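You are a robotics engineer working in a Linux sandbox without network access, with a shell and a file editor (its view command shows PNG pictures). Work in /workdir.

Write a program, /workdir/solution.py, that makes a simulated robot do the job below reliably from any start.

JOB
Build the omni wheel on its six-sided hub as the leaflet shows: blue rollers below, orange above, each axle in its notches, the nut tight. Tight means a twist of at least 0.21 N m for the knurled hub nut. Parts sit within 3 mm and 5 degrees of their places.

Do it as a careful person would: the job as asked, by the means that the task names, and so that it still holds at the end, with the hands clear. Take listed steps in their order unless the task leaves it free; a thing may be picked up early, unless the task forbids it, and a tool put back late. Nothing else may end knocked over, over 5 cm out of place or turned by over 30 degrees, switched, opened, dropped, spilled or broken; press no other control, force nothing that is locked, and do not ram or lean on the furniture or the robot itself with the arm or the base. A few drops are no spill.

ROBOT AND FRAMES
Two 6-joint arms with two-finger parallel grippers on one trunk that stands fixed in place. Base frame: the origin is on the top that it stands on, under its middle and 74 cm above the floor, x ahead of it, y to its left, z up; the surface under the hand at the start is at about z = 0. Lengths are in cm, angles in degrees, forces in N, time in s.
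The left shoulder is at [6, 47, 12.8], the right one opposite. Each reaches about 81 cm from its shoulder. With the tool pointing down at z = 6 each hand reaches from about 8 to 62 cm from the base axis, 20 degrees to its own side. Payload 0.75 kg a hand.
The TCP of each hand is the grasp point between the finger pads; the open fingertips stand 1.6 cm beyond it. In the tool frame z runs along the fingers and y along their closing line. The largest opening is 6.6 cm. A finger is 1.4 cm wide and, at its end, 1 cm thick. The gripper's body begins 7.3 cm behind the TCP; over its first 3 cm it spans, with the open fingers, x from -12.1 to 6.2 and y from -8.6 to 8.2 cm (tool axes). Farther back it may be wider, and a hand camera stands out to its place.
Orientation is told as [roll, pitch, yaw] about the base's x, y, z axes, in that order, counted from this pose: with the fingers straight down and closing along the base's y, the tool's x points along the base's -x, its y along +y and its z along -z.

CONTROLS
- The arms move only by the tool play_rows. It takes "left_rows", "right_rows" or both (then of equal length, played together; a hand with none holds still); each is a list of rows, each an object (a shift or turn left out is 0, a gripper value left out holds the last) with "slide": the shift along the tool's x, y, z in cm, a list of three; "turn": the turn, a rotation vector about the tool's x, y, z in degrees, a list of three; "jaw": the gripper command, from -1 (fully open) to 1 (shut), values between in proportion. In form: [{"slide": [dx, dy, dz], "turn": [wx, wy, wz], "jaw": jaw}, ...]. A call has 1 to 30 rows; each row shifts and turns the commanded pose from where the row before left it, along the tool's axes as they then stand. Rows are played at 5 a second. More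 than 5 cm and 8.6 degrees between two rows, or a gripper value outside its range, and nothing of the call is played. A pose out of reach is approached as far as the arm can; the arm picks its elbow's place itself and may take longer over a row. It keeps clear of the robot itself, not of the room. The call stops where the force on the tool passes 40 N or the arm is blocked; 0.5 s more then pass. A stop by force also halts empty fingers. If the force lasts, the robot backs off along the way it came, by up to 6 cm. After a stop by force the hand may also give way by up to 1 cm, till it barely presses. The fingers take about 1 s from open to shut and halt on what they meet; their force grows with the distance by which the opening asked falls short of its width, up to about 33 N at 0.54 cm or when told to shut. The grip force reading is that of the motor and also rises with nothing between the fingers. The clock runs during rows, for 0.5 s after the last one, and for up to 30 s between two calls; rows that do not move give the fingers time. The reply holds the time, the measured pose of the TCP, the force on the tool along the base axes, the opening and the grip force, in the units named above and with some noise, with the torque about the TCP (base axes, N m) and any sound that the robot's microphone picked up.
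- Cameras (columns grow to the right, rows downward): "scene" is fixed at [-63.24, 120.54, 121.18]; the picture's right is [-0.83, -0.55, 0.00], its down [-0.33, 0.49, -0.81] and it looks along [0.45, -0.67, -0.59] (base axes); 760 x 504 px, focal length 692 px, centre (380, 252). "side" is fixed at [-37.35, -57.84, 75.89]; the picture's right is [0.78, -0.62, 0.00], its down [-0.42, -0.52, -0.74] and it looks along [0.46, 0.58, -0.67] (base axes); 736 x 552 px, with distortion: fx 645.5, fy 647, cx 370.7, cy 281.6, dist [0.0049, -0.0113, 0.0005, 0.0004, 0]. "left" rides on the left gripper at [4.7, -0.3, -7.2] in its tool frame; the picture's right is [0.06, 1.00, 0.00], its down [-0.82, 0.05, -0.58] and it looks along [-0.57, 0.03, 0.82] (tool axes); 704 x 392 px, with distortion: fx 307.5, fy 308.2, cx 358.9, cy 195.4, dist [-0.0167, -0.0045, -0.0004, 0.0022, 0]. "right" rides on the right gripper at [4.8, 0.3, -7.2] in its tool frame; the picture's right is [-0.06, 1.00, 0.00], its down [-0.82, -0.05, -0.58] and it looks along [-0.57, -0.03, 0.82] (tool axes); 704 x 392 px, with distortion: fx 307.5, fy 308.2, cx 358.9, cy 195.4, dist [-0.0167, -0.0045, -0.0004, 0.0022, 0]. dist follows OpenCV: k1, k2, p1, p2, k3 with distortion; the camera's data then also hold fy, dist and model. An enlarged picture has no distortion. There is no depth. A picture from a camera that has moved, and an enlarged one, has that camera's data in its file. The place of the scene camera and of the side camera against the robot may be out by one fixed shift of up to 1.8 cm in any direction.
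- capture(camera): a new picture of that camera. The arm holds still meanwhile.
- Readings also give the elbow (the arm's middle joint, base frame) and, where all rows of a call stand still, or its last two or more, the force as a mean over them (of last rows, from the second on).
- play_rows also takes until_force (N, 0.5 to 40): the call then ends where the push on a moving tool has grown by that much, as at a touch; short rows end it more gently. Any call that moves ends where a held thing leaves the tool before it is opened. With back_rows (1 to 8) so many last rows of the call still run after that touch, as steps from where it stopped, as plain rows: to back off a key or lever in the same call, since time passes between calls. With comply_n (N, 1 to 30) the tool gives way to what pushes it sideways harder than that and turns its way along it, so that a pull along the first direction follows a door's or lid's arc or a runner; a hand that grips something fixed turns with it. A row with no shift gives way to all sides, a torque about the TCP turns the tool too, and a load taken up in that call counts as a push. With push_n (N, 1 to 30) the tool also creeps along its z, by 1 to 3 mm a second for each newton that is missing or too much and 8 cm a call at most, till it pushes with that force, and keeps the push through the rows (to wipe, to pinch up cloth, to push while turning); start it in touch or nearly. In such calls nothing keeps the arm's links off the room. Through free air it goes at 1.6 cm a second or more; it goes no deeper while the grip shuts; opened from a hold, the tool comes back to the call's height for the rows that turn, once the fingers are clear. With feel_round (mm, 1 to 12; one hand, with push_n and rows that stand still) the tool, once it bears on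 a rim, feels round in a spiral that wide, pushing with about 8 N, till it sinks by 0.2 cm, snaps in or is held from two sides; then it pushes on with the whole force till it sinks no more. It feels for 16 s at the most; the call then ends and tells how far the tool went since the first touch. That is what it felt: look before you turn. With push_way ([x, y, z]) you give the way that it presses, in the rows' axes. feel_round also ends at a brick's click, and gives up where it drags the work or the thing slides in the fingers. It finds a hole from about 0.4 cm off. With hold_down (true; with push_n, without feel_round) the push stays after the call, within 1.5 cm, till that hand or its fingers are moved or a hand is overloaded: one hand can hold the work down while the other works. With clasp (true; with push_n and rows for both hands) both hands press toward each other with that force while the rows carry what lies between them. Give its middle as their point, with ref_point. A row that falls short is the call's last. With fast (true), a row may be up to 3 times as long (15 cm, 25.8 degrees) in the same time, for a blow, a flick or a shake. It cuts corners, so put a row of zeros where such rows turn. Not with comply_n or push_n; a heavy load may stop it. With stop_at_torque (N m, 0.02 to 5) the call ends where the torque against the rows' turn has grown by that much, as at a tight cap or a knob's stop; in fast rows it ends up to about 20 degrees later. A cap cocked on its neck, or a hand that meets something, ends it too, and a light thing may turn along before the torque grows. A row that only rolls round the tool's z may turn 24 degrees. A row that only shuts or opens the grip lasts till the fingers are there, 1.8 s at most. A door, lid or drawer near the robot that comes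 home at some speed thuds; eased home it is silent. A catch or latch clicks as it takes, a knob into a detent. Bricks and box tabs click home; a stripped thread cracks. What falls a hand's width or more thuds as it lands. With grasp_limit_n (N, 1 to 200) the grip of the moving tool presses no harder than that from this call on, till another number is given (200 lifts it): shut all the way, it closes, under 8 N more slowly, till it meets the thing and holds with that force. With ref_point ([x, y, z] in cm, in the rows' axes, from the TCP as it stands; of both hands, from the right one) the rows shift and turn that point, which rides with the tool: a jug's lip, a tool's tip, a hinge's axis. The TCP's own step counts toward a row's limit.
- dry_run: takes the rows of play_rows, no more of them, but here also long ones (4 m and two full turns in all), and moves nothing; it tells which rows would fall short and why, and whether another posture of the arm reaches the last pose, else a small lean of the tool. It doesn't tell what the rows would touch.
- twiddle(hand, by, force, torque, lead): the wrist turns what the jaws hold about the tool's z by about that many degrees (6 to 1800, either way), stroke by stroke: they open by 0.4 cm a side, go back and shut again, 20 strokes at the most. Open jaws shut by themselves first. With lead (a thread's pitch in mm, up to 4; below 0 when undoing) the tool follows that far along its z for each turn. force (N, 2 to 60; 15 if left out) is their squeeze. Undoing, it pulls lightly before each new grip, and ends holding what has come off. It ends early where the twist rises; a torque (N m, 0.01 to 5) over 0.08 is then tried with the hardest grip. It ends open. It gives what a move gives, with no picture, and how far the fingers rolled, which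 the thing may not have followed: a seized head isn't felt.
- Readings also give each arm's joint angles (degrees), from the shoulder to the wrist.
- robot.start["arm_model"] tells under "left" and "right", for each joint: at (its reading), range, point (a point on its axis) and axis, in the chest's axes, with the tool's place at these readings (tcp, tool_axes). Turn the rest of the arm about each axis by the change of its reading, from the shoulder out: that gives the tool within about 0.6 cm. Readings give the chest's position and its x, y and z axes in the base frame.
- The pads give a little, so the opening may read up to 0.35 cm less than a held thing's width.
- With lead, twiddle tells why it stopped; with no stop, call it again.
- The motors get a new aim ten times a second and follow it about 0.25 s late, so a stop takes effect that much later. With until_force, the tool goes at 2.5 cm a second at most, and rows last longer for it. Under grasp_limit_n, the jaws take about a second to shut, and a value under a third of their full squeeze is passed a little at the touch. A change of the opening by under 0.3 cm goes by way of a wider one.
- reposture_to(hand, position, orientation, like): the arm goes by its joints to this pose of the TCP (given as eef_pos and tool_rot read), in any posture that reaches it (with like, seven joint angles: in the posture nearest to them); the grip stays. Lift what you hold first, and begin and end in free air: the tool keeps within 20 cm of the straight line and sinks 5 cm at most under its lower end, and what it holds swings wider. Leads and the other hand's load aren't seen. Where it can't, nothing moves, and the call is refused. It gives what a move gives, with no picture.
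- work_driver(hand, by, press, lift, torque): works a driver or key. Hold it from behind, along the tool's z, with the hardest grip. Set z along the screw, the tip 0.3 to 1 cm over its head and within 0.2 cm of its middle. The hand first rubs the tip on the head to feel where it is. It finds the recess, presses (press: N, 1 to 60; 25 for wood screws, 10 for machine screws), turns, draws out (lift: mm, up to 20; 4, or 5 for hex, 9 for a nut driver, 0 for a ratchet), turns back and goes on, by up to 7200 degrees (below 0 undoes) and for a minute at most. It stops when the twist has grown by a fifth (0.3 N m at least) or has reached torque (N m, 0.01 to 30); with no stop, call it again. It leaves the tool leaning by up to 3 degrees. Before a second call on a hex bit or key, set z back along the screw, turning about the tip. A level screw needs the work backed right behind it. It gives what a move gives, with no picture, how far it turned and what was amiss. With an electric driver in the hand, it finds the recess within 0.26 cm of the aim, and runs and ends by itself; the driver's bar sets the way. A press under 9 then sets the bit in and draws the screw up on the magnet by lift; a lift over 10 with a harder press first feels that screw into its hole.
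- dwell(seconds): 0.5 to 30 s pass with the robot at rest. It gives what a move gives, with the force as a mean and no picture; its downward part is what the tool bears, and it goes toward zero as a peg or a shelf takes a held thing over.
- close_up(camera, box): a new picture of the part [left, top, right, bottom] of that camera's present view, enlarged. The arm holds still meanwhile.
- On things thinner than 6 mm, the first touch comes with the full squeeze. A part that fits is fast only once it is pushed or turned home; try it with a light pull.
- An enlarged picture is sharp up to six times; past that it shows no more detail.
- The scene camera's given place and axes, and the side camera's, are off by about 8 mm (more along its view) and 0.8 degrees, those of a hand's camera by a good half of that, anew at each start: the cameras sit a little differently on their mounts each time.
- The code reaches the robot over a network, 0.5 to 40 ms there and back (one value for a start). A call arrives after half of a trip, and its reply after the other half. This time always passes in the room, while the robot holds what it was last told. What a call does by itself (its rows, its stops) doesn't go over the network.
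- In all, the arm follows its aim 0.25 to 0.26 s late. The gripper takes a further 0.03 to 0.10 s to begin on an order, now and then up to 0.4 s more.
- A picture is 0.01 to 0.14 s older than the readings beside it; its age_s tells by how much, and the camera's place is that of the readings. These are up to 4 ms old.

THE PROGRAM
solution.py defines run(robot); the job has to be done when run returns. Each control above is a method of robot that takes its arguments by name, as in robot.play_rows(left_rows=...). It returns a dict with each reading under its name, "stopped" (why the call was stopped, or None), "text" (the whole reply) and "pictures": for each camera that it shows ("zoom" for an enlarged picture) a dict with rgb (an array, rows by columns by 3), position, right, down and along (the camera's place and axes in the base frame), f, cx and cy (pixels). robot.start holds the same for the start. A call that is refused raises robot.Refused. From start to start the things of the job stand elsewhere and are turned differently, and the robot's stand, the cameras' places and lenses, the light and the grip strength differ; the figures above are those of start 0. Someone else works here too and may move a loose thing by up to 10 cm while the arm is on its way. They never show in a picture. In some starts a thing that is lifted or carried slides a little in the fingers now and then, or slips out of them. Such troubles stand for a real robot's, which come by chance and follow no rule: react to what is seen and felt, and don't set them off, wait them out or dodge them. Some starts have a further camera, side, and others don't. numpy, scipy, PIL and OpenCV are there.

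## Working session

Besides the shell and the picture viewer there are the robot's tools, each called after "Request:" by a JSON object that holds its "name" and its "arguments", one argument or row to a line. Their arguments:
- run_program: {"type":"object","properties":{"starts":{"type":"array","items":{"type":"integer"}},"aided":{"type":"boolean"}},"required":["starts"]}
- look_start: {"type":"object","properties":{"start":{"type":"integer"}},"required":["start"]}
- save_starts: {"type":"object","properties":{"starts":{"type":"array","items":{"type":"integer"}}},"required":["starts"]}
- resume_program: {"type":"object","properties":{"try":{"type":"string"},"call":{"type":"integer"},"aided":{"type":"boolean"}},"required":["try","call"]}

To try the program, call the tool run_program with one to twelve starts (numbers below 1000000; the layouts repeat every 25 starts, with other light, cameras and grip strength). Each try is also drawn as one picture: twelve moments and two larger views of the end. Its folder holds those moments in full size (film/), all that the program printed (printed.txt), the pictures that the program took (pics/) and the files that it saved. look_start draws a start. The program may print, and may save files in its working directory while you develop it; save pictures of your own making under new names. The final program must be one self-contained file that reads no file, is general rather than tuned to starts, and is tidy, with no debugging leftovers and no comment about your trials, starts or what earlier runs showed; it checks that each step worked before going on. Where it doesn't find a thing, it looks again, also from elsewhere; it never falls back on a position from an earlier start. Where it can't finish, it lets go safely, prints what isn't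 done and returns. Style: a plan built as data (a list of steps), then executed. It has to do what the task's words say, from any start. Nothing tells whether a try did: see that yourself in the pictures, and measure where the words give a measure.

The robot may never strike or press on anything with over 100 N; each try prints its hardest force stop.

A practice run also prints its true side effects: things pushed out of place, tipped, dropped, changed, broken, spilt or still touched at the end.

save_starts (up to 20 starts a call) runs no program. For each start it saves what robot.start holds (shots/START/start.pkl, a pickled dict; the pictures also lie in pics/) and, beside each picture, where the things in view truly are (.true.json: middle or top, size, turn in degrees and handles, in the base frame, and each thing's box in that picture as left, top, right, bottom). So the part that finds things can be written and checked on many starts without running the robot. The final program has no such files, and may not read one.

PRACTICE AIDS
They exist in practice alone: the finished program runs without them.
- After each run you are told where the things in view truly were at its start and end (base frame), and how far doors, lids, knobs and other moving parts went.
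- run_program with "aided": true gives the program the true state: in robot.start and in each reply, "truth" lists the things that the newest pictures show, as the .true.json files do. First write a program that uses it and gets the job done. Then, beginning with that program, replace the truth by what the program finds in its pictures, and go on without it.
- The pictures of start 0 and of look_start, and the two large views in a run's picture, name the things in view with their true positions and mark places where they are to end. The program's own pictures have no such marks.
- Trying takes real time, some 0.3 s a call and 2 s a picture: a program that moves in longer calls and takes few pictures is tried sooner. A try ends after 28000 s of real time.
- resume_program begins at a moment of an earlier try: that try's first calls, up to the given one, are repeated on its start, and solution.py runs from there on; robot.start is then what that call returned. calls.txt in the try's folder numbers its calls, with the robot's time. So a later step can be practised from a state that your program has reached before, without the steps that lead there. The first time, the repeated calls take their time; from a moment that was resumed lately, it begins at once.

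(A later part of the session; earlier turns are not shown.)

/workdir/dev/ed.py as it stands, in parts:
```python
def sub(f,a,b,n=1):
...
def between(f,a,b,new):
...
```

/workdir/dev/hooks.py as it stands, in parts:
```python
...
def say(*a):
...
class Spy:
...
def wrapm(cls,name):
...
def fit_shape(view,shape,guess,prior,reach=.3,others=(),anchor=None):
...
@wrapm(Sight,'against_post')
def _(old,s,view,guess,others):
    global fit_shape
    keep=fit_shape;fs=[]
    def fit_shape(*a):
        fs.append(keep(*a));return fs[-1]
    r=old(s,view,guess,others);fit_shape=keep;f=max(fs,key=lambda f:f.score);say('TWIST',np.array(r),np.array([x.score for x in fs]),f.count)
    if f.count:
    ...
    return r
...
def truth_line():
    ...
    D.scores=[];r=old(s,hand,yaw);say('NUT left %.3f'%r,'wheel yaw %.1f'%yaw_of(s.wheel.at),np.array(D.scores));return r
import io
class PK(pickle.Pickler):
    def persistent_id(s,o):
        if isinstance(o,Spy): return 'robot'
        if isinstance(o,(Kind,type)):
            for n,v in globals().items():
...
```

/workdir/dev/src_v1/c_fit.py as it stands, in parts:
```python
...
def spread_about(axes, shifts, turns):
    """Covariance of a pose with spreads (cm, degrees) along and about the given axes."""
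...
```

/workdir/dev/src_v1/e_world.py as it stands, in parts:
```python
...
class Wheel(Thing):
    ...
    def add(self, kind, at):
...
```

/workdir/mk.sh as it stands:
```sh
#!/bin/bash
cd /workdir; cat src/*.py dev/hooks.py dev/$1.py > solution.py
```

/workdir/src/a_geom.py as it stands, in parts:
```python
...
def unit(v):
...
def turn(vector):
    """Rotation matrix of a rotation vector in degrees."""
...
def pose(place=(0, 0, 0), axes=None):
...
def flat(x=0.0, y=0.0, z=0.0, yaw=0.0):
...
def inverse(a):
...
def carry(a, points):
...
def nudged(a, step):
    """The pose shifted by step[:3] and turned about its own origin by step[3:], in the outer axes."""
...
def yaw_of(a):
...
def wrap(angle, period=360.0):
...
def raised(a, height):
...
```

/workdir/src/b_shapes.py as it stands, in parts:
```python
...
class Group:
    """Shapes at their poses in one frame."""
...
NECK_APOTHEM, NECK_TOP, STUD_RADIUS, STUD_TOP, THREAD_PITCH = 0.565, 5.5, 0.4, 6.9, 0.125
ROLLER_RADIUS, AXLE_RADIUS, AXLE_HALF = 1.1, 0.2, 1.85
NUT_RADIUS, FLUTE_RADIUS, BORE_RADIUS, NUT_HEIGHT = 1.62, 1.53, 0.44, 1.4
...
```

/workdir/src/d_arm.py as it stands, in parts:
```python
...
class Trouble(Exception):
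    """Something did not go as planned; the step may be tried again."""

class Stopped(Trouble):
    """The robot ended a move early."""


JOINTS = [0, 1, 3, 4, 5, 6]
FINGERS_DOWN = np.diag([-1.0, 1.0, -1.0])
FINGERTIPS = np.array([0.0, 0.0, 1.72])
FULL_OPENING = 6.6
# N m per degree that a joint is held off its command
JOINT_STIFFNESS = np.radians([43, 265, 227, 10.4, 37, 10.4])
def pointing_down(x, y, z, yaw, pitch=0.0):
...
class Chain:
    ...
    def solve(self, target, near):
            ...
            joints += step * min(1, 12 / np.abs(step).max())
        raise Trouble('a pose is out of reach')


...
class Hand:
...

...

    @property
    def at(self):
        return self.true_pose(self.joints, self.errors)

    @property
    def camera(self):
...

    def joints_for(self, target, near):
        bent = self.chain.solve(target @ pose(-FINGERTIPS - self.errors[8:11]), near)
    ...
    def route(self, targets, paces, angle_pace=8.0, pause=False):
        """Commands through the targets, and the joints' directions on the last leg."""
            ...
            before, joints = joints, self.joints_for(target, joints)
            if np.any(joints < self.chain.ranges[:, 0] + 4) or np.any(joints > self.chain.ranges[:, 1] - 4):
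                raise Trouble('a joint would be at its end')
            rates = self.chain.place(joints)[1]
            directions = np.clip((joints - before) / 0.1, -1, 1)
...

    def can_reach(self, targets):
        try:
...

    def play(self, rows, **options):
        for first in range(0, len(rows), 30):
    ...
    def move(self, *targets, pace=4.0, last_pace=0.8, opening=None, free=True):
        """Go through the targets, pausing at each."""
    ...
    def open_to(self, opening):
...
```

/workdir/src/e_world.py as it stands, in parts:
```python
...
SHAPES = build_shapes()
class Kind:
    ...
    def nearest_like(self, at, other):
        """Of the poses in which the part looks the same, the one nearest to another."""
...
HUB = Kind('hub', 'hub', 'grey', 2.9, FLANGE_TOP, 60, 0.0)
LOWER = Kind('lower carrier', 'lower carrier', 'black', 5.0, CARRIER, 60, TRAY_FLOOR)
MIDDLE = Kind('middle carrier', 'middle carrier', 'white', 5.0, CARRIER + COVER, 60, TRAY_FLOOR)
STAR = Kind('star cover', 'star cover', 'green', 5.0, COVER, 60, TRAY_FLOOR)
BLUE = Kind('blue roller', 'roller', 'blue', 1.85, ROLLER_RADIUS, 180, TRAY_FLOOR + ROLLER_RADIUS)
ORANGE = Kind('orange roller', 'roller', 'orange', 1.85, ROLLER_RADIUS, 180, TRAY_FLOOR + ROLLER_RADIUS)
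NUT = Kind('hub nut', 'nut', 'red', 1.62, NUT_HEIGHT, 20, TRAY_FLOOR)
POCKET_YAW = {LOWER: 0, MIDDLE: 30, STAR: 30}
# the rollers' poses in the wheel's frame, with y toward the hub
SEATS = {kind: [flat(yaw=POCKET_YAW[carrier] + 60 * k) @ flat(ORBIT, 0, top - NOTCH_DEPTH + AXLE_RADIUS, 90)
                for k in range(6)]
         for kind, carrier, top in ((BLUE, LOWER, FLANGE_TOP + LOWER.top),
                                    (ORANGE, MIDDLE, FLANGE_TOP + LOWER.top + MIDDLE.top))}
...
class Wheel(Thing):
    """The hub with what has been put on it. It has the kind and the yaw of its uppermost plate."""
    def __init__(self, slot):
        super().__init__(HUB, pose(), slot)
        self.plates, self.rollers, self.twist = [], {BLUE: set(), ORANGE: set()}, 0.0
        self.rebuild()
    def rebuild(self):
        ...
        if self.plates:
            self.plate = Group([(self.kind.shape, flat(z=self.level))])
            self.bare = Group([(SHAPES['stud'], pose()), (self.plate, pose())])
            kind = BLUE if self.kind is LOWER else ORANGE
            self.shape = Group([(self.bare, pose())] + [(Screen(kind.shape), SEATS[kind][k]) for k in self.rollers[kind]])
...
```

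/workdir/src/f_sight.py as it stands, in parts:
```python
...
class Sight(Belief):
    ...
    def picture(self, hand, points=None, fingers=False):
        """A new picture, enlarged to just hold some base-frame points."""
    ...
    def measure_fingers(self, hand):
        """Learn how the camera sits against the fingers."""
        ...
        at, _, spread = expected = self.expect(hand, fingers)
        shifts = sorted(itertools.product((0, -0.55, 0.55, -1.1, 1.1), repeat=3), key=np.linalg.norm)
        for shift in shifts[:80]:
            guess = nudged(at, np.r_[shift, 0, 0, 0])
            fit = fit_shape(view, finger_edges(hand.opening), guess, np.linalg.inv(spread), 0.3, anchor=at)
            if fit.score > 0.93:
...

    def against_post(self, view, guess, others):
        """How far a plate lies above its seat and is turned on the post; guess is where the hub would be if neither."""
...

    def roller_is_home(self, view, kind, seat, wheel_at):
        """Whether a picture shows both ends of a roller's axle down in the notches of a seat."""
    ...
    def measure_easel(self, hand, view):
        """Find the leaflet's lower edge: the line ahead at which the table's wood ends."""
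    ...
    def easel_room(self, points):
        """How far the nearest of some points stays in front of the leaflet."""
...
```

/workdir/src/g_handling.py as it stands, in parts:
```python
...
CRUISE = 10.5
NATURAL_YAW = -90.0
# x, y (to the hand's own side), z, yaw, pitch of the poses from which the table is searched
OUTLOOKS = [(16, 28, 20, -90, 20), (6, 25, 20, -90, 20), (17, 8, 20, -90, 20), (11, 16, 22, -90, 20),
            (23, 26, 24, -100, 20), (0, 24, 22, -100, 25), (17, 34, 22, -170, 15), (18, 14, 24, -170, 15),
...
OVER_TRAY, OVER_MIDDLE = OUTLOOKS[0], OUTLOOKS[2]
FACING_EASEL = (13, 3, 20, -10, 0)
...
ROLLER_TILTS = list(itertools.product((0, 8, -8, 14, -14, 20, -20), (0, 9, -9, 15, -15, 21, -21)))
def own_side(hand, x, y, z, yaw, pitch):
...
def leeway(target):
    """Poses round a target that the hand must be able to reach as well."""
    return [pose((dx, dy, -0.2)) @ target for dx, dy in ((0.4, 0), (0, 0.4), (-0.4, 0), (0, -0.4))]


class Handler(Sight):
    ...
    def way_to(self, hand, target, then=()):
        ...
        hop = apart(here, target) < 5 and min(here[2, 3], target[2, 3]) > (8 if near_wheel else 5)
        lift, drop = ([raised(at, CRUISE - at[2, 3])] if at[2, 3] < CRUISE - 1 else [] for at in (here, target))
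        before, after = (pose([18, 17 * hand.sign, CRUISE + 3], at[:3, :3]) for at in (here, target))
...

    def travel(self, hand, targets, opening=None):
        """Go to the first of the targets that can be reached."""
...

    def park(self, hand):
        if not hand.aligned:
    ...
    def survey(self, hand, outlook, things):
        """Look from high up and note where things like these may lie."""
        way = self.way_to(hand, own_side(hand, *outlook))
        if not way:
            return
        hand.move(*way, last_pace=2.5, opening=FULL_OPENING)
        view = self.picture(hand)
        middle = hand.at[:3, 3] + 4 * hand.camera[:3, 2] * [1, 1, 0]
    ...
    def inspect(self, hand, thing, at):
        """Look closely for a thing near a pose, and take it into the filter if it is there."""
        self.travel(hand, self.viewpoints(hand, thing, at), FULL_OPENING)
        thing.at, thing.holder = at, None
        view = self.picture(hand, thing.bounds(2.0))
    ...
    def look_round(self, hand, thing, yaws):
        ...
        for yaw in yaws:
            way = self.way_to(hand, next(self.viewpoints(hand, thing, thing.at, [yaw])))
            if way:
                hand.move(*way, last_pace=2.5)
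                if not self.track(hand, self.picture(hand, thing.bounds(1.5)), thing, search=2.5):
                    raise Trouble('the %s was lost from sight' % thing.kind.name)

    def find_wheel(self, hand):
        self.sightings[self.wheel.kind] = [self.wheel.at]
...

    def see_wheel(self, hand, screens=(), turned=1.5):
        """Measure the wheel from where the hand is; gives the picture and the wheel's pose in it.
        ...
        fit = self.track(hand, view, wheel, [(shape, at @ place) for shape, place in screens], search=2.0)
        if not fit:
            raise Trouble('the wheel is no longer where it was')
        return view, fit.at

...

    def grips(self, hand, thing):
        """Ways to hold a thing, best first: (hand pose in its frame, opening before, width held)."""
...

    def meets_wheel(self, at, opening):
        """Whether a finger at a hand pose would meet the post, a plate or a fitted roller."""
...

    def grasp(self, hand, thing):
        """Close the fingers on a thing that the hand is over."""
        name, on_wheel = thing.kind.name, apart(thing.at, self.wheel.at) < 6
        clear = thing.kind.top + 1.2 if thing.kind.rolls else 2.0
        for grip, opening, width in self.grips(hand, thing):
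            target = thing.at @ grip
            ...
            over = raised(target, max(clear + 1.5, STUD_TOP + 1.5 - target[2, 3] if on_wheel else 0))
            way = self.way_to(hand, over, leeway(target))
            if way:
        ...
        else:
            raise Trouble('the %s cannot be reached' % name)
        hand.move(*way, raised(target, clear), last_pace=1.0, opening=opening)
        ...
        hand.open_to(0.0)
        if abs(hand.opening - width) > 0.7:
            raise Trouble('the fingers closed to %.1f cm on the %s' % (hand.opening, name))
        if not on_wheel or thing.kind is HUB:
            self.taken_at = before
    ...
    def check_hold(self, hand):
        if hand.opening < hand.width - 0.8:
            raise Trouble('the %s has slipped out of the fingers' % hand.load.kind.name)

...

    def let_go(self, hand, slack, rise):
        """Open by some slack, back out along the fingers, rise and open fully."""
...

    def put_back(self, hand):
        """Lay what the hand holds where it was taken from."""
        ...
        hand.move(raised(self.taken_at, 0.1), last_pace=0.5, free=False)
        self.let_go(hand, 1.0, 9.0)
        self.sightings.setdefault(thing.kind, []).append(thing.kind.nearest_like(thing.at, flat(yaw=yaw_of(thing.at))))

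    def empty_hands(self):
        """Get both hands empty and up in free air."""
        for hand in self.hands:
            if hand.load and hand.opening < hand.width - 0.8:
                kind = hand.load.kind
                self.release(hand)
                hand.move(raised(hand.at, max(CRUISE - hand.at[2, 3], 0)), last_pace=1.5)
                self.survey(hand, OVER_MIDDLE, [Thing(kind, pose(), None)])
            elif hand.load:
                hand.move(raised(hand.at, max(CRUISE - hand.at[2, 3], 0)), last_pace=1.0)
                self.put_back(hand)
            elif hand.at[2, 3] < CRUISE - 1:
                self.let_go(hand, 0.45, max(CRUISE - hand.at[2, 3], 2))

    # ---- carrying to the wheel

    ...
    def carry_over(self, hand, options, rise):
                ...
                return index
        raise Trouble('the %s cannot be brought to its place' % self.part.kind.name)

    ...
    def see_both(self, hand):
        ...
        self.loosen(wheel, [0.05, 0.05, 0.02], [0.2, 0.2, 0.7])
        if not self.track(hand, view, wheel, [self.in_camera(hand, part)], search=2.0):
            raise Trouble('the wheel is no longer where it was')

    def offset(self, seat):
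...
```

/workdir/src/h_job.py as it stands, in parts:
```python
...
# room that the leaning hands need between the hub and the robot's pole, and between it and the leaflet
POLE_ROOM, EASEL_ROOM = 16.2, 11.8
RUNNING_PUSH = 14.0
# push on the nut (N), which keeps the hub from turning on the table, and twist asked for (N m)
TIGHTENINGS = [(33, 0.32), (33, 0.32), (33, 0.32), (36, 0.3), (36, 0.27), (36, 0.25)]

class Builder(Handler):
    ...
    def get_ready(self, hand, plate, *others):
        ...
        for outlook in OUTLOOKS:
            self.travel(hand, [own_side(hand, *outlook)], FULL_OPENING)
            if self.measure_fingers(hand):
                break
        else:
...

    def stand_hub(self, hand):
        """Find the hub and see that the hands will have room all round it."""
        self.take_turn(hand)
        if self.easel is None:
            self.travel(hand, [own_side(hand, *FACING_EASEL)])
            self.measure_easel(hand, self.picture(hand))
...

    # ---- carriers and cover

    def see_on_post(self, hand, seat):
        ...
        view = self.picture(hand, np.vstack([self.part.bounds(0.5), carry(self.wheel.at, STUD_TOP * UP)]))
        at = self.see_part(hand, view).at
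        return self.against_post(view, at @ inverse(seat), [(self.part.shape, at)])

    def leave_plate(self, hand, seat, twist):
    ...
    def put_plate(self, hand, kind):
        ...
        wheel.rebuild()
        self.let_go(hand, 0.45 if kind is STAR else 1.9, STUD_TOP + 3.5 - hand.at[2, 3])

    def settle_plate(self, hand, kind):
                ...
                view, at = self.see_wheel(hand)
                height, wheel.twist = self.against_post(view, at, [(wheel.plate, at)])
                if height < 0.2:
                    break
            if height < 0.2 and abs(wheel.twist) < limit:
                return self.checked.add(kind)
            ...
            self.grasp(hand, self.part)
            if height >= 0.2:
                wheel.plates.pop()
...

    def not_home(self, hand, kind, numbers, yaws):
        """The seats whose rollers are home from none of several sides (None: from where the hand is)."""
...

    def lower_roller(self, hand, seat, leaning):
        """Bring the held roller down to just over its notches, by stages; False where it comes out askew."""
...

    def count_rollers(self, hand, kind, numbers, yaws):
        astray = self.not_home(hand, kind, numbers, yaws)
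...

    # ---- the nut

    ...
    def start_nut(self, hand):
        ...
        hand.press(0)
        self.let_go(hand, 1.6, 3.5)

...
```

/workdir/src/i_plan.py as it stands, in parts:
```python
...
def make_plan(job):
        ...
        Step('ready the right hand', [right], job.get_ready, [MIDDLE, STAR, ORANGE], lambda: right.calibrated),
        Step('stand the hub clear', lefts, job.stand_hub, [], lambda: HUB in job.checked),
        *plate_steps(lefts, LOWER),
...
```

```bash
cd /workdir; cp -r src dev/src_v2; python - <<'E'
import sys; sys.path.insert(0,'dev')
from ed import *
# ---- arm
sub('src/d_arm.py','''class Stopped(Trouble):
    """The robot ended a move early."""
''','''class Stopped(Trouble):
    """The robot ended a move early."""


class OutOfReach(Trouble):
    """A hand cannot get to where it is wanted."""
''')
sub('src/d_arm.py',"raise Trouble('a pose is out of reach')","raise OutOfReach('a pose is out of reach')")
sub('src/d_arm.py','''            if np.any(joints < self.chain.ranges[:, 0] + 4) or np.any(joints > self.chain.ranges[:, 1] - 4):
                raise Trouble('a joint would be at its end')
''','''            if np.any(joints < self.chain.ranges[:, 0]) or np.any(joints > self.chain.ranges[:, 1]):
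                raise OutOfReach('a joint would be at its end')
''')
sub('src/d_arm.py','''# N m per degree''','''# degrees that planned poses keep from each joint's lower and upper end; a stretched elbow steers badly
JOINT_MARGINS = np.array([[4, -4], [4, -4], [24, -4], [4, -4], [4, -4], [4, -4]])
# N m per degree''')
between('src/d_arm.py','    def can_reach','    def play(','''    def is_easy(self, target):
        try:
            joints = self.joints_for(target, self.joints)
        except OutOfReach:
            return False
        low, high = (self.chain.ranges + JOINT_MARGINS).T
        return np.all((low < joints) & (joints < high))

    def can_reach(self, targets):
        if not all(self.is_easy(target) for target in targets[::-1]):
            return False
        rows = self.rows(self.route(targets, [40.0] * len(targets), 50.0)[0])[0]
        return len(rows) <= 30 and 'fall short' not in self.robot.dry_run(**{self.side + '_rows': rows})['text']

    def above(self, at, height):
        """An easy pose at a height over another: turned as that is, or else upright and drawn in or out."""
        upright = pointing_down(*at[:2, 3], height, yaw_of(at) - 180)
        inward = 3 * unit((self.chain.points[0] - at[:3, 3]) * [1, 1, 0])
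        poses = [raised(at, height - at[2, 3]), upright, pose(inward) @ upright, pose(-inward) @ upright]
        return next(filter(self.is_easy, poses), upright)

''')
# ---- sight
sub('src/f_sight.py','''        shifts = sorted(itertools.product((0, -0.55, 0.55, -1.1, 1.1), repeat=3), key=np.linalg.norm)
        for shift in shifts[:80]:
            guess = nudged(at, np.r_[shift, 0, 0, 0])
''','''        for steps in sorted(itertools.product(range(-2, 3), repeat=3), key=np.linalg.norm):
            guess = nudged(at, np.r_[np.multiply(steps, [0.5, 0.5, 1.0]), 0, 0, 0])
''')
sub('src/e_world.py',"self.plates, self.rollers, self.twist = [], {BLUE: set(), ORANGE: set()}, 0.0","self.plates, self.rollers = [], {BLUE: set(), ORANGE: set()}\n        self.twist, self.stands_well = 0.0, False")
sub('src/e_world.py',"POCKET_YAW = {","ROLLERS_OF = {LOWER: BLUE, MIDDLE: ORANGE}\nPOCKET_YAW = {")
sub('src/e_world.py',"kind = BLUE if self.kind is LOWER else ORANGE","kind = ROLLERS_OF.get(self.kind, ORANGE)")
# ---- handling
f='src/g_handling.py'
sub(f,'''    return [pose((dx, dy, -0.2)) @ target for dx, dy in ((0.4, 0), (0, 0.4), (-0.4, 0), (0, -0.4))]
''','''    aside = [pose((dx, dy, -0.2)) @ target for dx, dy in ((0.4, 0), (0, 0.4), (-0.4, 0), (0, -0.4))]
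    return aside + [target @ BACK_OUT]
''')
sub(f,"NATURAL_YAW = -90.0\n","NATURAL_YAW = -90.0\nBACK_OUT = pose((0, 0, -1.8))\n")
sub(f,"lift, drop = ([raised(at, CRUISE - at[2, 3])] if","lift, drop = ([hand.above(at, CRUISE)] if")
between(f,'    def travel(','    def park(','''    def try_travel(self, hand, targets, opening=None):
        """Go to the first of the targets that can be reached, if any can."""
        way = next(filter(None, (self.way_to(hand, target) for target in targets)), None)
        if way:
            hand.move(*way, last_pace=2.5, opening=opening)
        return bool(way)

    def travel(self, hand, targets, opening=None):
        if not self.try_travel(hand, targets, opening):
            raise OutOfReach('no way leads there')

''')
sub(f,'''        way = self.way_to(hand, own_side(hand, *outlook))
        if not way:
            return
        hand.move(*way, last_pace=2.5, opening=FULL_OPENING)
''','''        if not self.try_travel(hand, [own_side(hand, *outlook)], FULL_OPENING):
            return
''')
sub(f,'''        self.travel(hand, self.viewpoints(hand, thing, at), FULL_OPENING)
        thing.at, thing.holder''','''        if not self.try_travel(hand, self.viewpoints(hand, thing, at), FULL_OPENING):
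            return False
        thing.at, thing.holder''')
sub(f,'''            way = self.way_to(hand, next(self.viewpoints(hand, thing, thing.at, [yaw])))
            if way:
                hand.move(*way, last_pace=2.5)
''','''            if self.try_travel(hand, [next(self.viewpoints(hand, thing, thing.at, [yaw]))]):
''')
between(f,'    def find_wheel','    def see_wheel','''    def lose_wheel(self):
        self.wheel.stands_well = False
        raise Trouble('the wheel is no longer where it was')

    def visit_wheel(self, hand):
        """Bring a hand over the wheel and see that it is still there."""
        self.take_turn(hand)
        if not self.inspect(hand, self.wheel, self.wheel.at):
            self.lose_wheel()

''')
sub(f,'''        if not fit:
            raise Trouble('the wheel is no longer where it was')
''','''        if not fit:
            self.lose_wheel()
''')
sub(f,'''search=2.0):
            raise Trouble('the wheel is no longer where it was')
''','''search=2.0):
            self.lose_wheel()
''')
between(f,'    def grips(','    def meets_wheel','''    def grips(self, hand, thing, goal):
        """Ways to hold a thing on its way to a goal, best first: (hand pose in its frame, opening before, width)."""
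        kind, found = thing.kind, []
        if thing is self.wheel:
            for yaw in range(0, 360, 20):
                at = pointing_down(0, 0, NECK_TOP + 0.3, yaw) @ pose(-hand.roll_axis)
                found.append((max(unnatural(hand, end @ at) for end in (thing.at, goal)), at, 2.6, 2 * STUD_RADIUS))
        elif kind.rolls:
            level = inverse(thing.at) @ kind.nearest_like(thing.at, flat(yaw=yaw_of(thing.at)))
            for (lean, pitch), flip, opening in itertools.product(ROLLER_TILTS, (0, 180), (3.3, 2.8)):
                at = level @ pose(axes=turn([0, 0, flip]) @ FINGERS_DOWN @ turn([0, pitch, 0]) @ turn([lean, 0, 0]))
                cost = abs(lean) + 3 * abs(pitch) + unnatural(hand, thing.at @ at) / 2.5
                if opening > 3 or apart(thing.at, self.wheel.at) < 8:
                    found.append((cost - 30 * opening, at @ pose((0, 0, 0.36)), opening, 2 * ROLLER_RADIUS))
        elif kind is NUT:
            for yaw, pitch in itertools.product(range(0, 360, 20), (0, 12, -12)):
                at = pointing_down(0, 0, 0.45, yaw, pitch) @ pose(-hand.roll_axis)
                found.append((unnatural(hand, thing.at @ at) + 20 * abs(pitch), at, 4.6, 2 * NUT_RADIUS))
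        else:
            opening = 4.1 if kind is STAR and apart(thing.at, self.wheel.at) < 1 else 5.5
            for yaw, pitch in itertools.product(range(0, 360, 60), (0, 10, -10)):
                at = pointing_down(0, 0, max(kind.top - 0.95, 0.3), yaw + 90 + POCKET_YAW[kind], pitch)
                found.append((unnatural(hand, thing.at @ at) + 8 * abs(pitch), at, opening, 3.6))
        return [grip[1:] for grip in sorted(found, key=lambda grip: grip[0])]

''')
sub(f,'''    def grasp(self, hand, thing):
        """Close the fingers on a thing that the hand is over."""''','''    def grasp(self, hand, thing, goal=None):
        """Close the fingers on a thing that the hand is over, so that it can be taken straight to a goal."""''')
sub(f,"in self.grips(hand, thing):","in self.grips(hand, thing, goal):")
sub(f,"way = self.way_to(hand, over, leeway(target))","way = self.way_to(hand, over, leeway(target) + ([] if goal is None else leeway(goal @ grip)))")
sub(f,"raise Trouble('the %s cannot be reached' % name)","raise OutOfReach('the %s cannot be reached' % name)")
sub(f,"if abs(hand.opening - width) > 0.7:","if not -0.55 < hand.opening - width < 0.7:")
sub(f,"if not on_wheel or thing.kind is HUB:","if not on_wheel or thing is self.wheel:")
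sub(f,"        if hand.opening < hand.width - 0.8:\n            raise Trouble('the %s has","        if hand.has_lost_load:\n            raise Trouble('the %s has")
between(f,'    def let_go(','    def put_back','''    def let_go(self, hand, slack, height):
        """Open by some slack, back out along the fingers, rise to a height and open fully."""
        if hand.load:
            self.release(hand)
        hand.open_to(hand.opening + slack)
        back = hand.at @ BACK_OUT
        if not hand.is_easy(back):
            back = hand.above(hand.at, back[2, 3])
        hand.move(back, hand.above(back, max(height, back[2, 3])), pace=1.0, last_pace=2.5)
        hand.open_to(FULL_OPENING)

''')
sub(f,"self.let_go(hand, 1.0, 9.0)","self.let_go(hand, 1.0, CRUISE)")
between(f,'    def empty_hands','    # ---- carrying','''    def empty_hands(self):
        """Get both hands empty and up in free air."""
        for hand in self.hands:
            if hand.load and hand.has_lost_load:
                self.release(hand)
            if hand.load:
                hand.move(hand.above(hand.at, max(CRUISE, hand.at[2, 3])), last_pace=1.0)
                self.put_back(hand)
            elif hand.at[2, 3] < CRUISE - 1:
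                self.let_go(hand, 0.45, CRUISE)

''')
sub('src/d_arm.py','''    def joints_for(''','''    @property
    def has_lost_load(self):
        return self.opening < 0.6 * self.width

    def joints_for(''')
sub(f,"raise Trouble('the %s cannot be brought","raise OutOfReach('the %s cannot be brought")
# ---- job
f='src/h_job.py'
sub(f,"POLE_ROOM, EASEL_ROOM = 16.2, 11.8\n","POLE_ROOM, EASEL_ROOM = 16.2, 11.8\n# how far to either side of the robot's middle both arms work well\nSIDE_ROOM = 1.5\n")
sub(f,'''            self.travel(hand, [own_side(hand, *outlook)], FULL_OPENING)
            if self.measure_fingers(hand):
''','''            if self.try_travel(hand, [own_side(hand, *outlook)], FULL_OPENING) and self.measure_fingers(hand):
''')
between(f,'    def stand_hub','    # ---- carriers','''    def stand_wheel(self, hand):
        """Find the hub, with whatever is on it, and see that the hands will have room all round it."""
        self.take_turn(hand)
        if self.easel is None:
            self.travel(hand, [own_side(hand, *FACING_EASEL)])
            self.measure_easel(hand, self.picture(hand))
        wheel = self.wheel or Wheel(self.WHEEL)
        self.survey(hand, OVER_MIDDLE, [wheel])
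        self.wheel = wheel
        self.find(hand, wheel)
        self.look_round(hand, wheel, (-35,))
        x, y = wheel.at[:2, 3]
        farthest = max(x + self.easel_room(wheel.at[None, :3, 3]) - EASEL_ROOM, POLE_ROOM)
        has_room = POLE_ROOM - 0.3 < x < farthest + 0.3 and abs(y) < SIDE_ROOM + 1.5
        if not has_room and self.nut_height is None:
            self.move_wheel(hand, flat(min((POLE_ROOM + farthest) / 2, POLE_ROOM + 1.3),
                                       np.clip(y, -SIDE_ROOM, SIDE_ROOM), 0, yaw_of(wheel.at)))
        elif wheel.kind in ROLLERS_OF:
            self.count_rollers(hand, ROLLERS_OF[wheel.kind])
        wheel.stands_well = True

    def move_wheel(self, hand, goal):
        """Take the wheel by its stud, lift it just off the table and stand it at another pose."""
        wheel = self.wheel
        self.grasp(hand, wheel, goal)
        target = self.aim(hand, goal)
        hand.move(raised(hand.at, 0.7), raised(target, 0.7), target, pace=1.0, last_pace=0.3, free=False)
        self.let_go(hand, 1.5, CRUISE)
        self.visit_wheel(hand)
        if wheel.kind in ROLLERS_OF:
            self.count_rollers(hand, ROLLERS_OF[wheel.kind])

''')
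sub(f,'''        at = self.see_part(hand, view).at
        return self.against_post(view, at @ inverse(seat), [(self.part.shape, at)])
''','''        at = self.see_part(hand, view).at
        return self.against_post(view, self.part.kind, at, seat[2, 3])
''')
sub(f,'''        self.take_turn(hand)
        self.find_wheel(hand)
''','''        self.visit_wheel(hand)
''',0)
sub(f,"self.let_go(hand, 0.45 if kind is STAR else 1.9, STUD_TOP + 3.5 - hand.at[2, 3])","self.let_go(hand, 0.45 if kind is STAR else 1.9, CRUISE)",0)
sub(f,"height, wheel.twist = self.against_post(view, at, [(wheel.plate, at)])\n                if height < 0.2:","height, wheel.twist = self.against_post(view, kind, at @ seat, wheel.level)\n                if height < 0.25:")
sub(f,"if height < 0.2 and","if height < 0.25 and");sub(f,"if height >= 0.2:","if height >= 0.25:")
between('src/f_sight.py','    def against_post','    def roller_is_home','''    def against_post(self, view, kind, at, level):
        """How far a plate at a pose in the camera's frame lies above its level, and is turned on the post.

        The cover hides the post's flats; the rollers under it keep it square."""
        guess = at @ flat(z=-level)
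        prior = np.linalg.inv(spread_about(guess[:3, :3], [0.03, 0.03, 0.4], [0.4, 0.4, 5]))
        fit = max((fit_shape(view, SHAPES['post'], guess @ flat(z=-drop), prior, 0.15, [(kind.shape, at)], guess)
                   for drop in (0, 0.25, 0.5)), key=lambda f: f.score)
        off = inverse(fit.at) @ guess
        return off[2, 3] if fit.score > 0.35 else np.inf, yaw_of(off) if kind is not STAR else 0.0

''')
sub('src/e_world.py','''            self.plate = Group([(self.kind.shape, flat(z=self.level))])
            self.bare = Group([(SHAPES['stud'], pose()), (self.plate, pose())])
''','''            self.bare = Group([(SHAPES['stud'], pose()), (self.kind.shape, flat(z=self.level))])
''')
between(f,'    def not_home','    def lower_roller','''    def count_rollers(self, hand, kind, numbers=range(6), yaws=(0, -50, 50, -90)):
        """Look at some seats from several sides (None: from where the hand is) until their rollers are seen home."""
        wheel, numbers, home = self.wheel, set(numbers), set()
        laid = wheel.rollers[kind] & numbers
        for yaw in yaws:
            if yaw is None or self.try_travel(hand, self.viewpoints(hand, wheel, wheel.at, (yaw, yaw / 2)), FULL_OPENING):
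                view, at = self.see_wheel(hand)
                home |= {k for k in numbers - home if self.roller_is_home(view, kind, SEATS[kind][k], at)}
                wheel.twist = self.against_post(view, wheel.kind, at @ flat(z=wheel.level), wheel.level)[1]
                if len(home) >= len(laid):
                    break
        wheel.rollers[kind] = wheel.rollers[kind] - numbers | home
        wheel.rebuild()
        if len(home) < len(laid):
            self.sightings.setdefault(kind, []).extend(wheel.at @ SEATS[kind][k] for k in laid - home)
            raise Trouble('a %s is not in its notches' % kind.name)

    def check_rollers(self, hand, kind):
        self.take_turn(hand)
        self.count_rollers(hand, kind)
        self.checked.add(kind)

    def leanings(self, kind, leans):
        """(seat number, lean, pose) for a roller in each free seat, rolled so that the hand leans outward."""
        return [(k, lean, SEATS[kind][k] @ pose(axes=turn([lean, 0, 0]) @ turn([0, 0, flip])))
                for k in set(range(6)) - self.wheel.rollers[kind] for flip in (0, 180) for lean in leans]

    def turn_wheel(self, hand, kind):
        """Turn the free seats toward the hand's shoulder."""
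        wheel = self.wheel
        self.visit_wheel(hand)
        free = np.mean([at[:3, 3] for _, _, at in self.leanings(kind, [0])], 0)
        shoulder = carry(inverse(wheel.at), hand.chain.points[0])
        angle = wrap(np.degrees(np.arctan2(*shoulder[1::-1]) - np.arctan2(*free[1::-1])))
        self.move_wheel(hand, wheel.at @ flat(yaw=np.clip(angle, -130, 130)))

    def put_roller(self, hand, kind):
        """Lay a roller's axle into a pair of free notches, the hand leaning outward to clear the carrier."""
        wheel = self.wheel
        self.take_turn(hand)
        targets = [wheel.at @ at @ pointing_down(0, 0, 0, 0) for _, _, at in self.leanings(kind, [14])]
        if not any(self.way_to(hand, raised(target, 3.0), leeway(target)) for target in targets):
            self.turn_wheel(hand, kind)
        self.pick(hand, kind)
        options = sorted(self.leanings(kind, (18, 13, 8)),
                         key=lambda option: unnatural(hand, self.aim(hand, wheel.at @ option[2])) - 10 * option[1])
        try:
            number, _, leaning = options[self.carry_over(hand, [option[2] for option in options], 3.0)]
        except OutOfReach:
            self.put_back(hand)
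            self.turn_wheel(hand, kind)
            raise
        if not any(self.lower_roller(hand, SEATS[kind][number], leaning) for _ in range(8)):
            raise Trouble('the %s does not go into its notches' % kind.name)
        wheel.rollers[kind].add(number)
        wheel.rebuild()
        self.let_go(hand, 0.6, hand.at[2, 3] + 6.0)
        self.count_rollers(hand, kind, [number], (None, 0, -50, 50))

''')
between(f,'    def count_rollers(self, hand, kind, numbers, yaws)','    # ---- the nut','')
sub(f,"self.let_go(hand, 1.6, 3.5)","self.let_go(hand, 1.6, CRUISE)")
sub('src/i_plan.py',"Step('stand the hub clear', lefts, job.stand_hub, [], lambda: HUB in job.checked)","Step('stand the hub clear', (left, right), job.stand_wheel, [], lambda: job.wheel and job.wheel.stands_well)")
sub('dev/hooks.py','''def _(old,s,view,guess,others):
    global fit_shape''','''def _(old,s,*a):
    global fit_shape''')
sub('dev/hooks.py',"r=old(s,view,guess,others);fit_shape=keep","r=old(s,*a);fit_shape=keep")
sub('dev/hooks.py',"import io\n","""import io
@wrapm(Builder,'move_wheel')
def _(old,s,hand,goal):
    say('NOTE move wheel',s.wheel.at[:2,3],'%.1f'%yaw_of(s.wheel.at),'->',goal[:2,3],'%.1f'%yaw_of(goal));old(s,hand,goal);say('NOTE moved',s.wheel.at[:3,3],'%.1f'%yaw_of(s.wheel.at),{k.name:v for k,v in s.wheel.rollers.items()});truth_line()
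""")
E
python dev/lint.py | grep -v "unused local"; ./mk.sh full; python -c "import solution"; grep -n "find_wheel\|wheel.plate\b" src/*
```

```text
long 252 122
long 808 123
long 828 122
long 932 121
long 1024 121
long 1577 122
1811 lines
```

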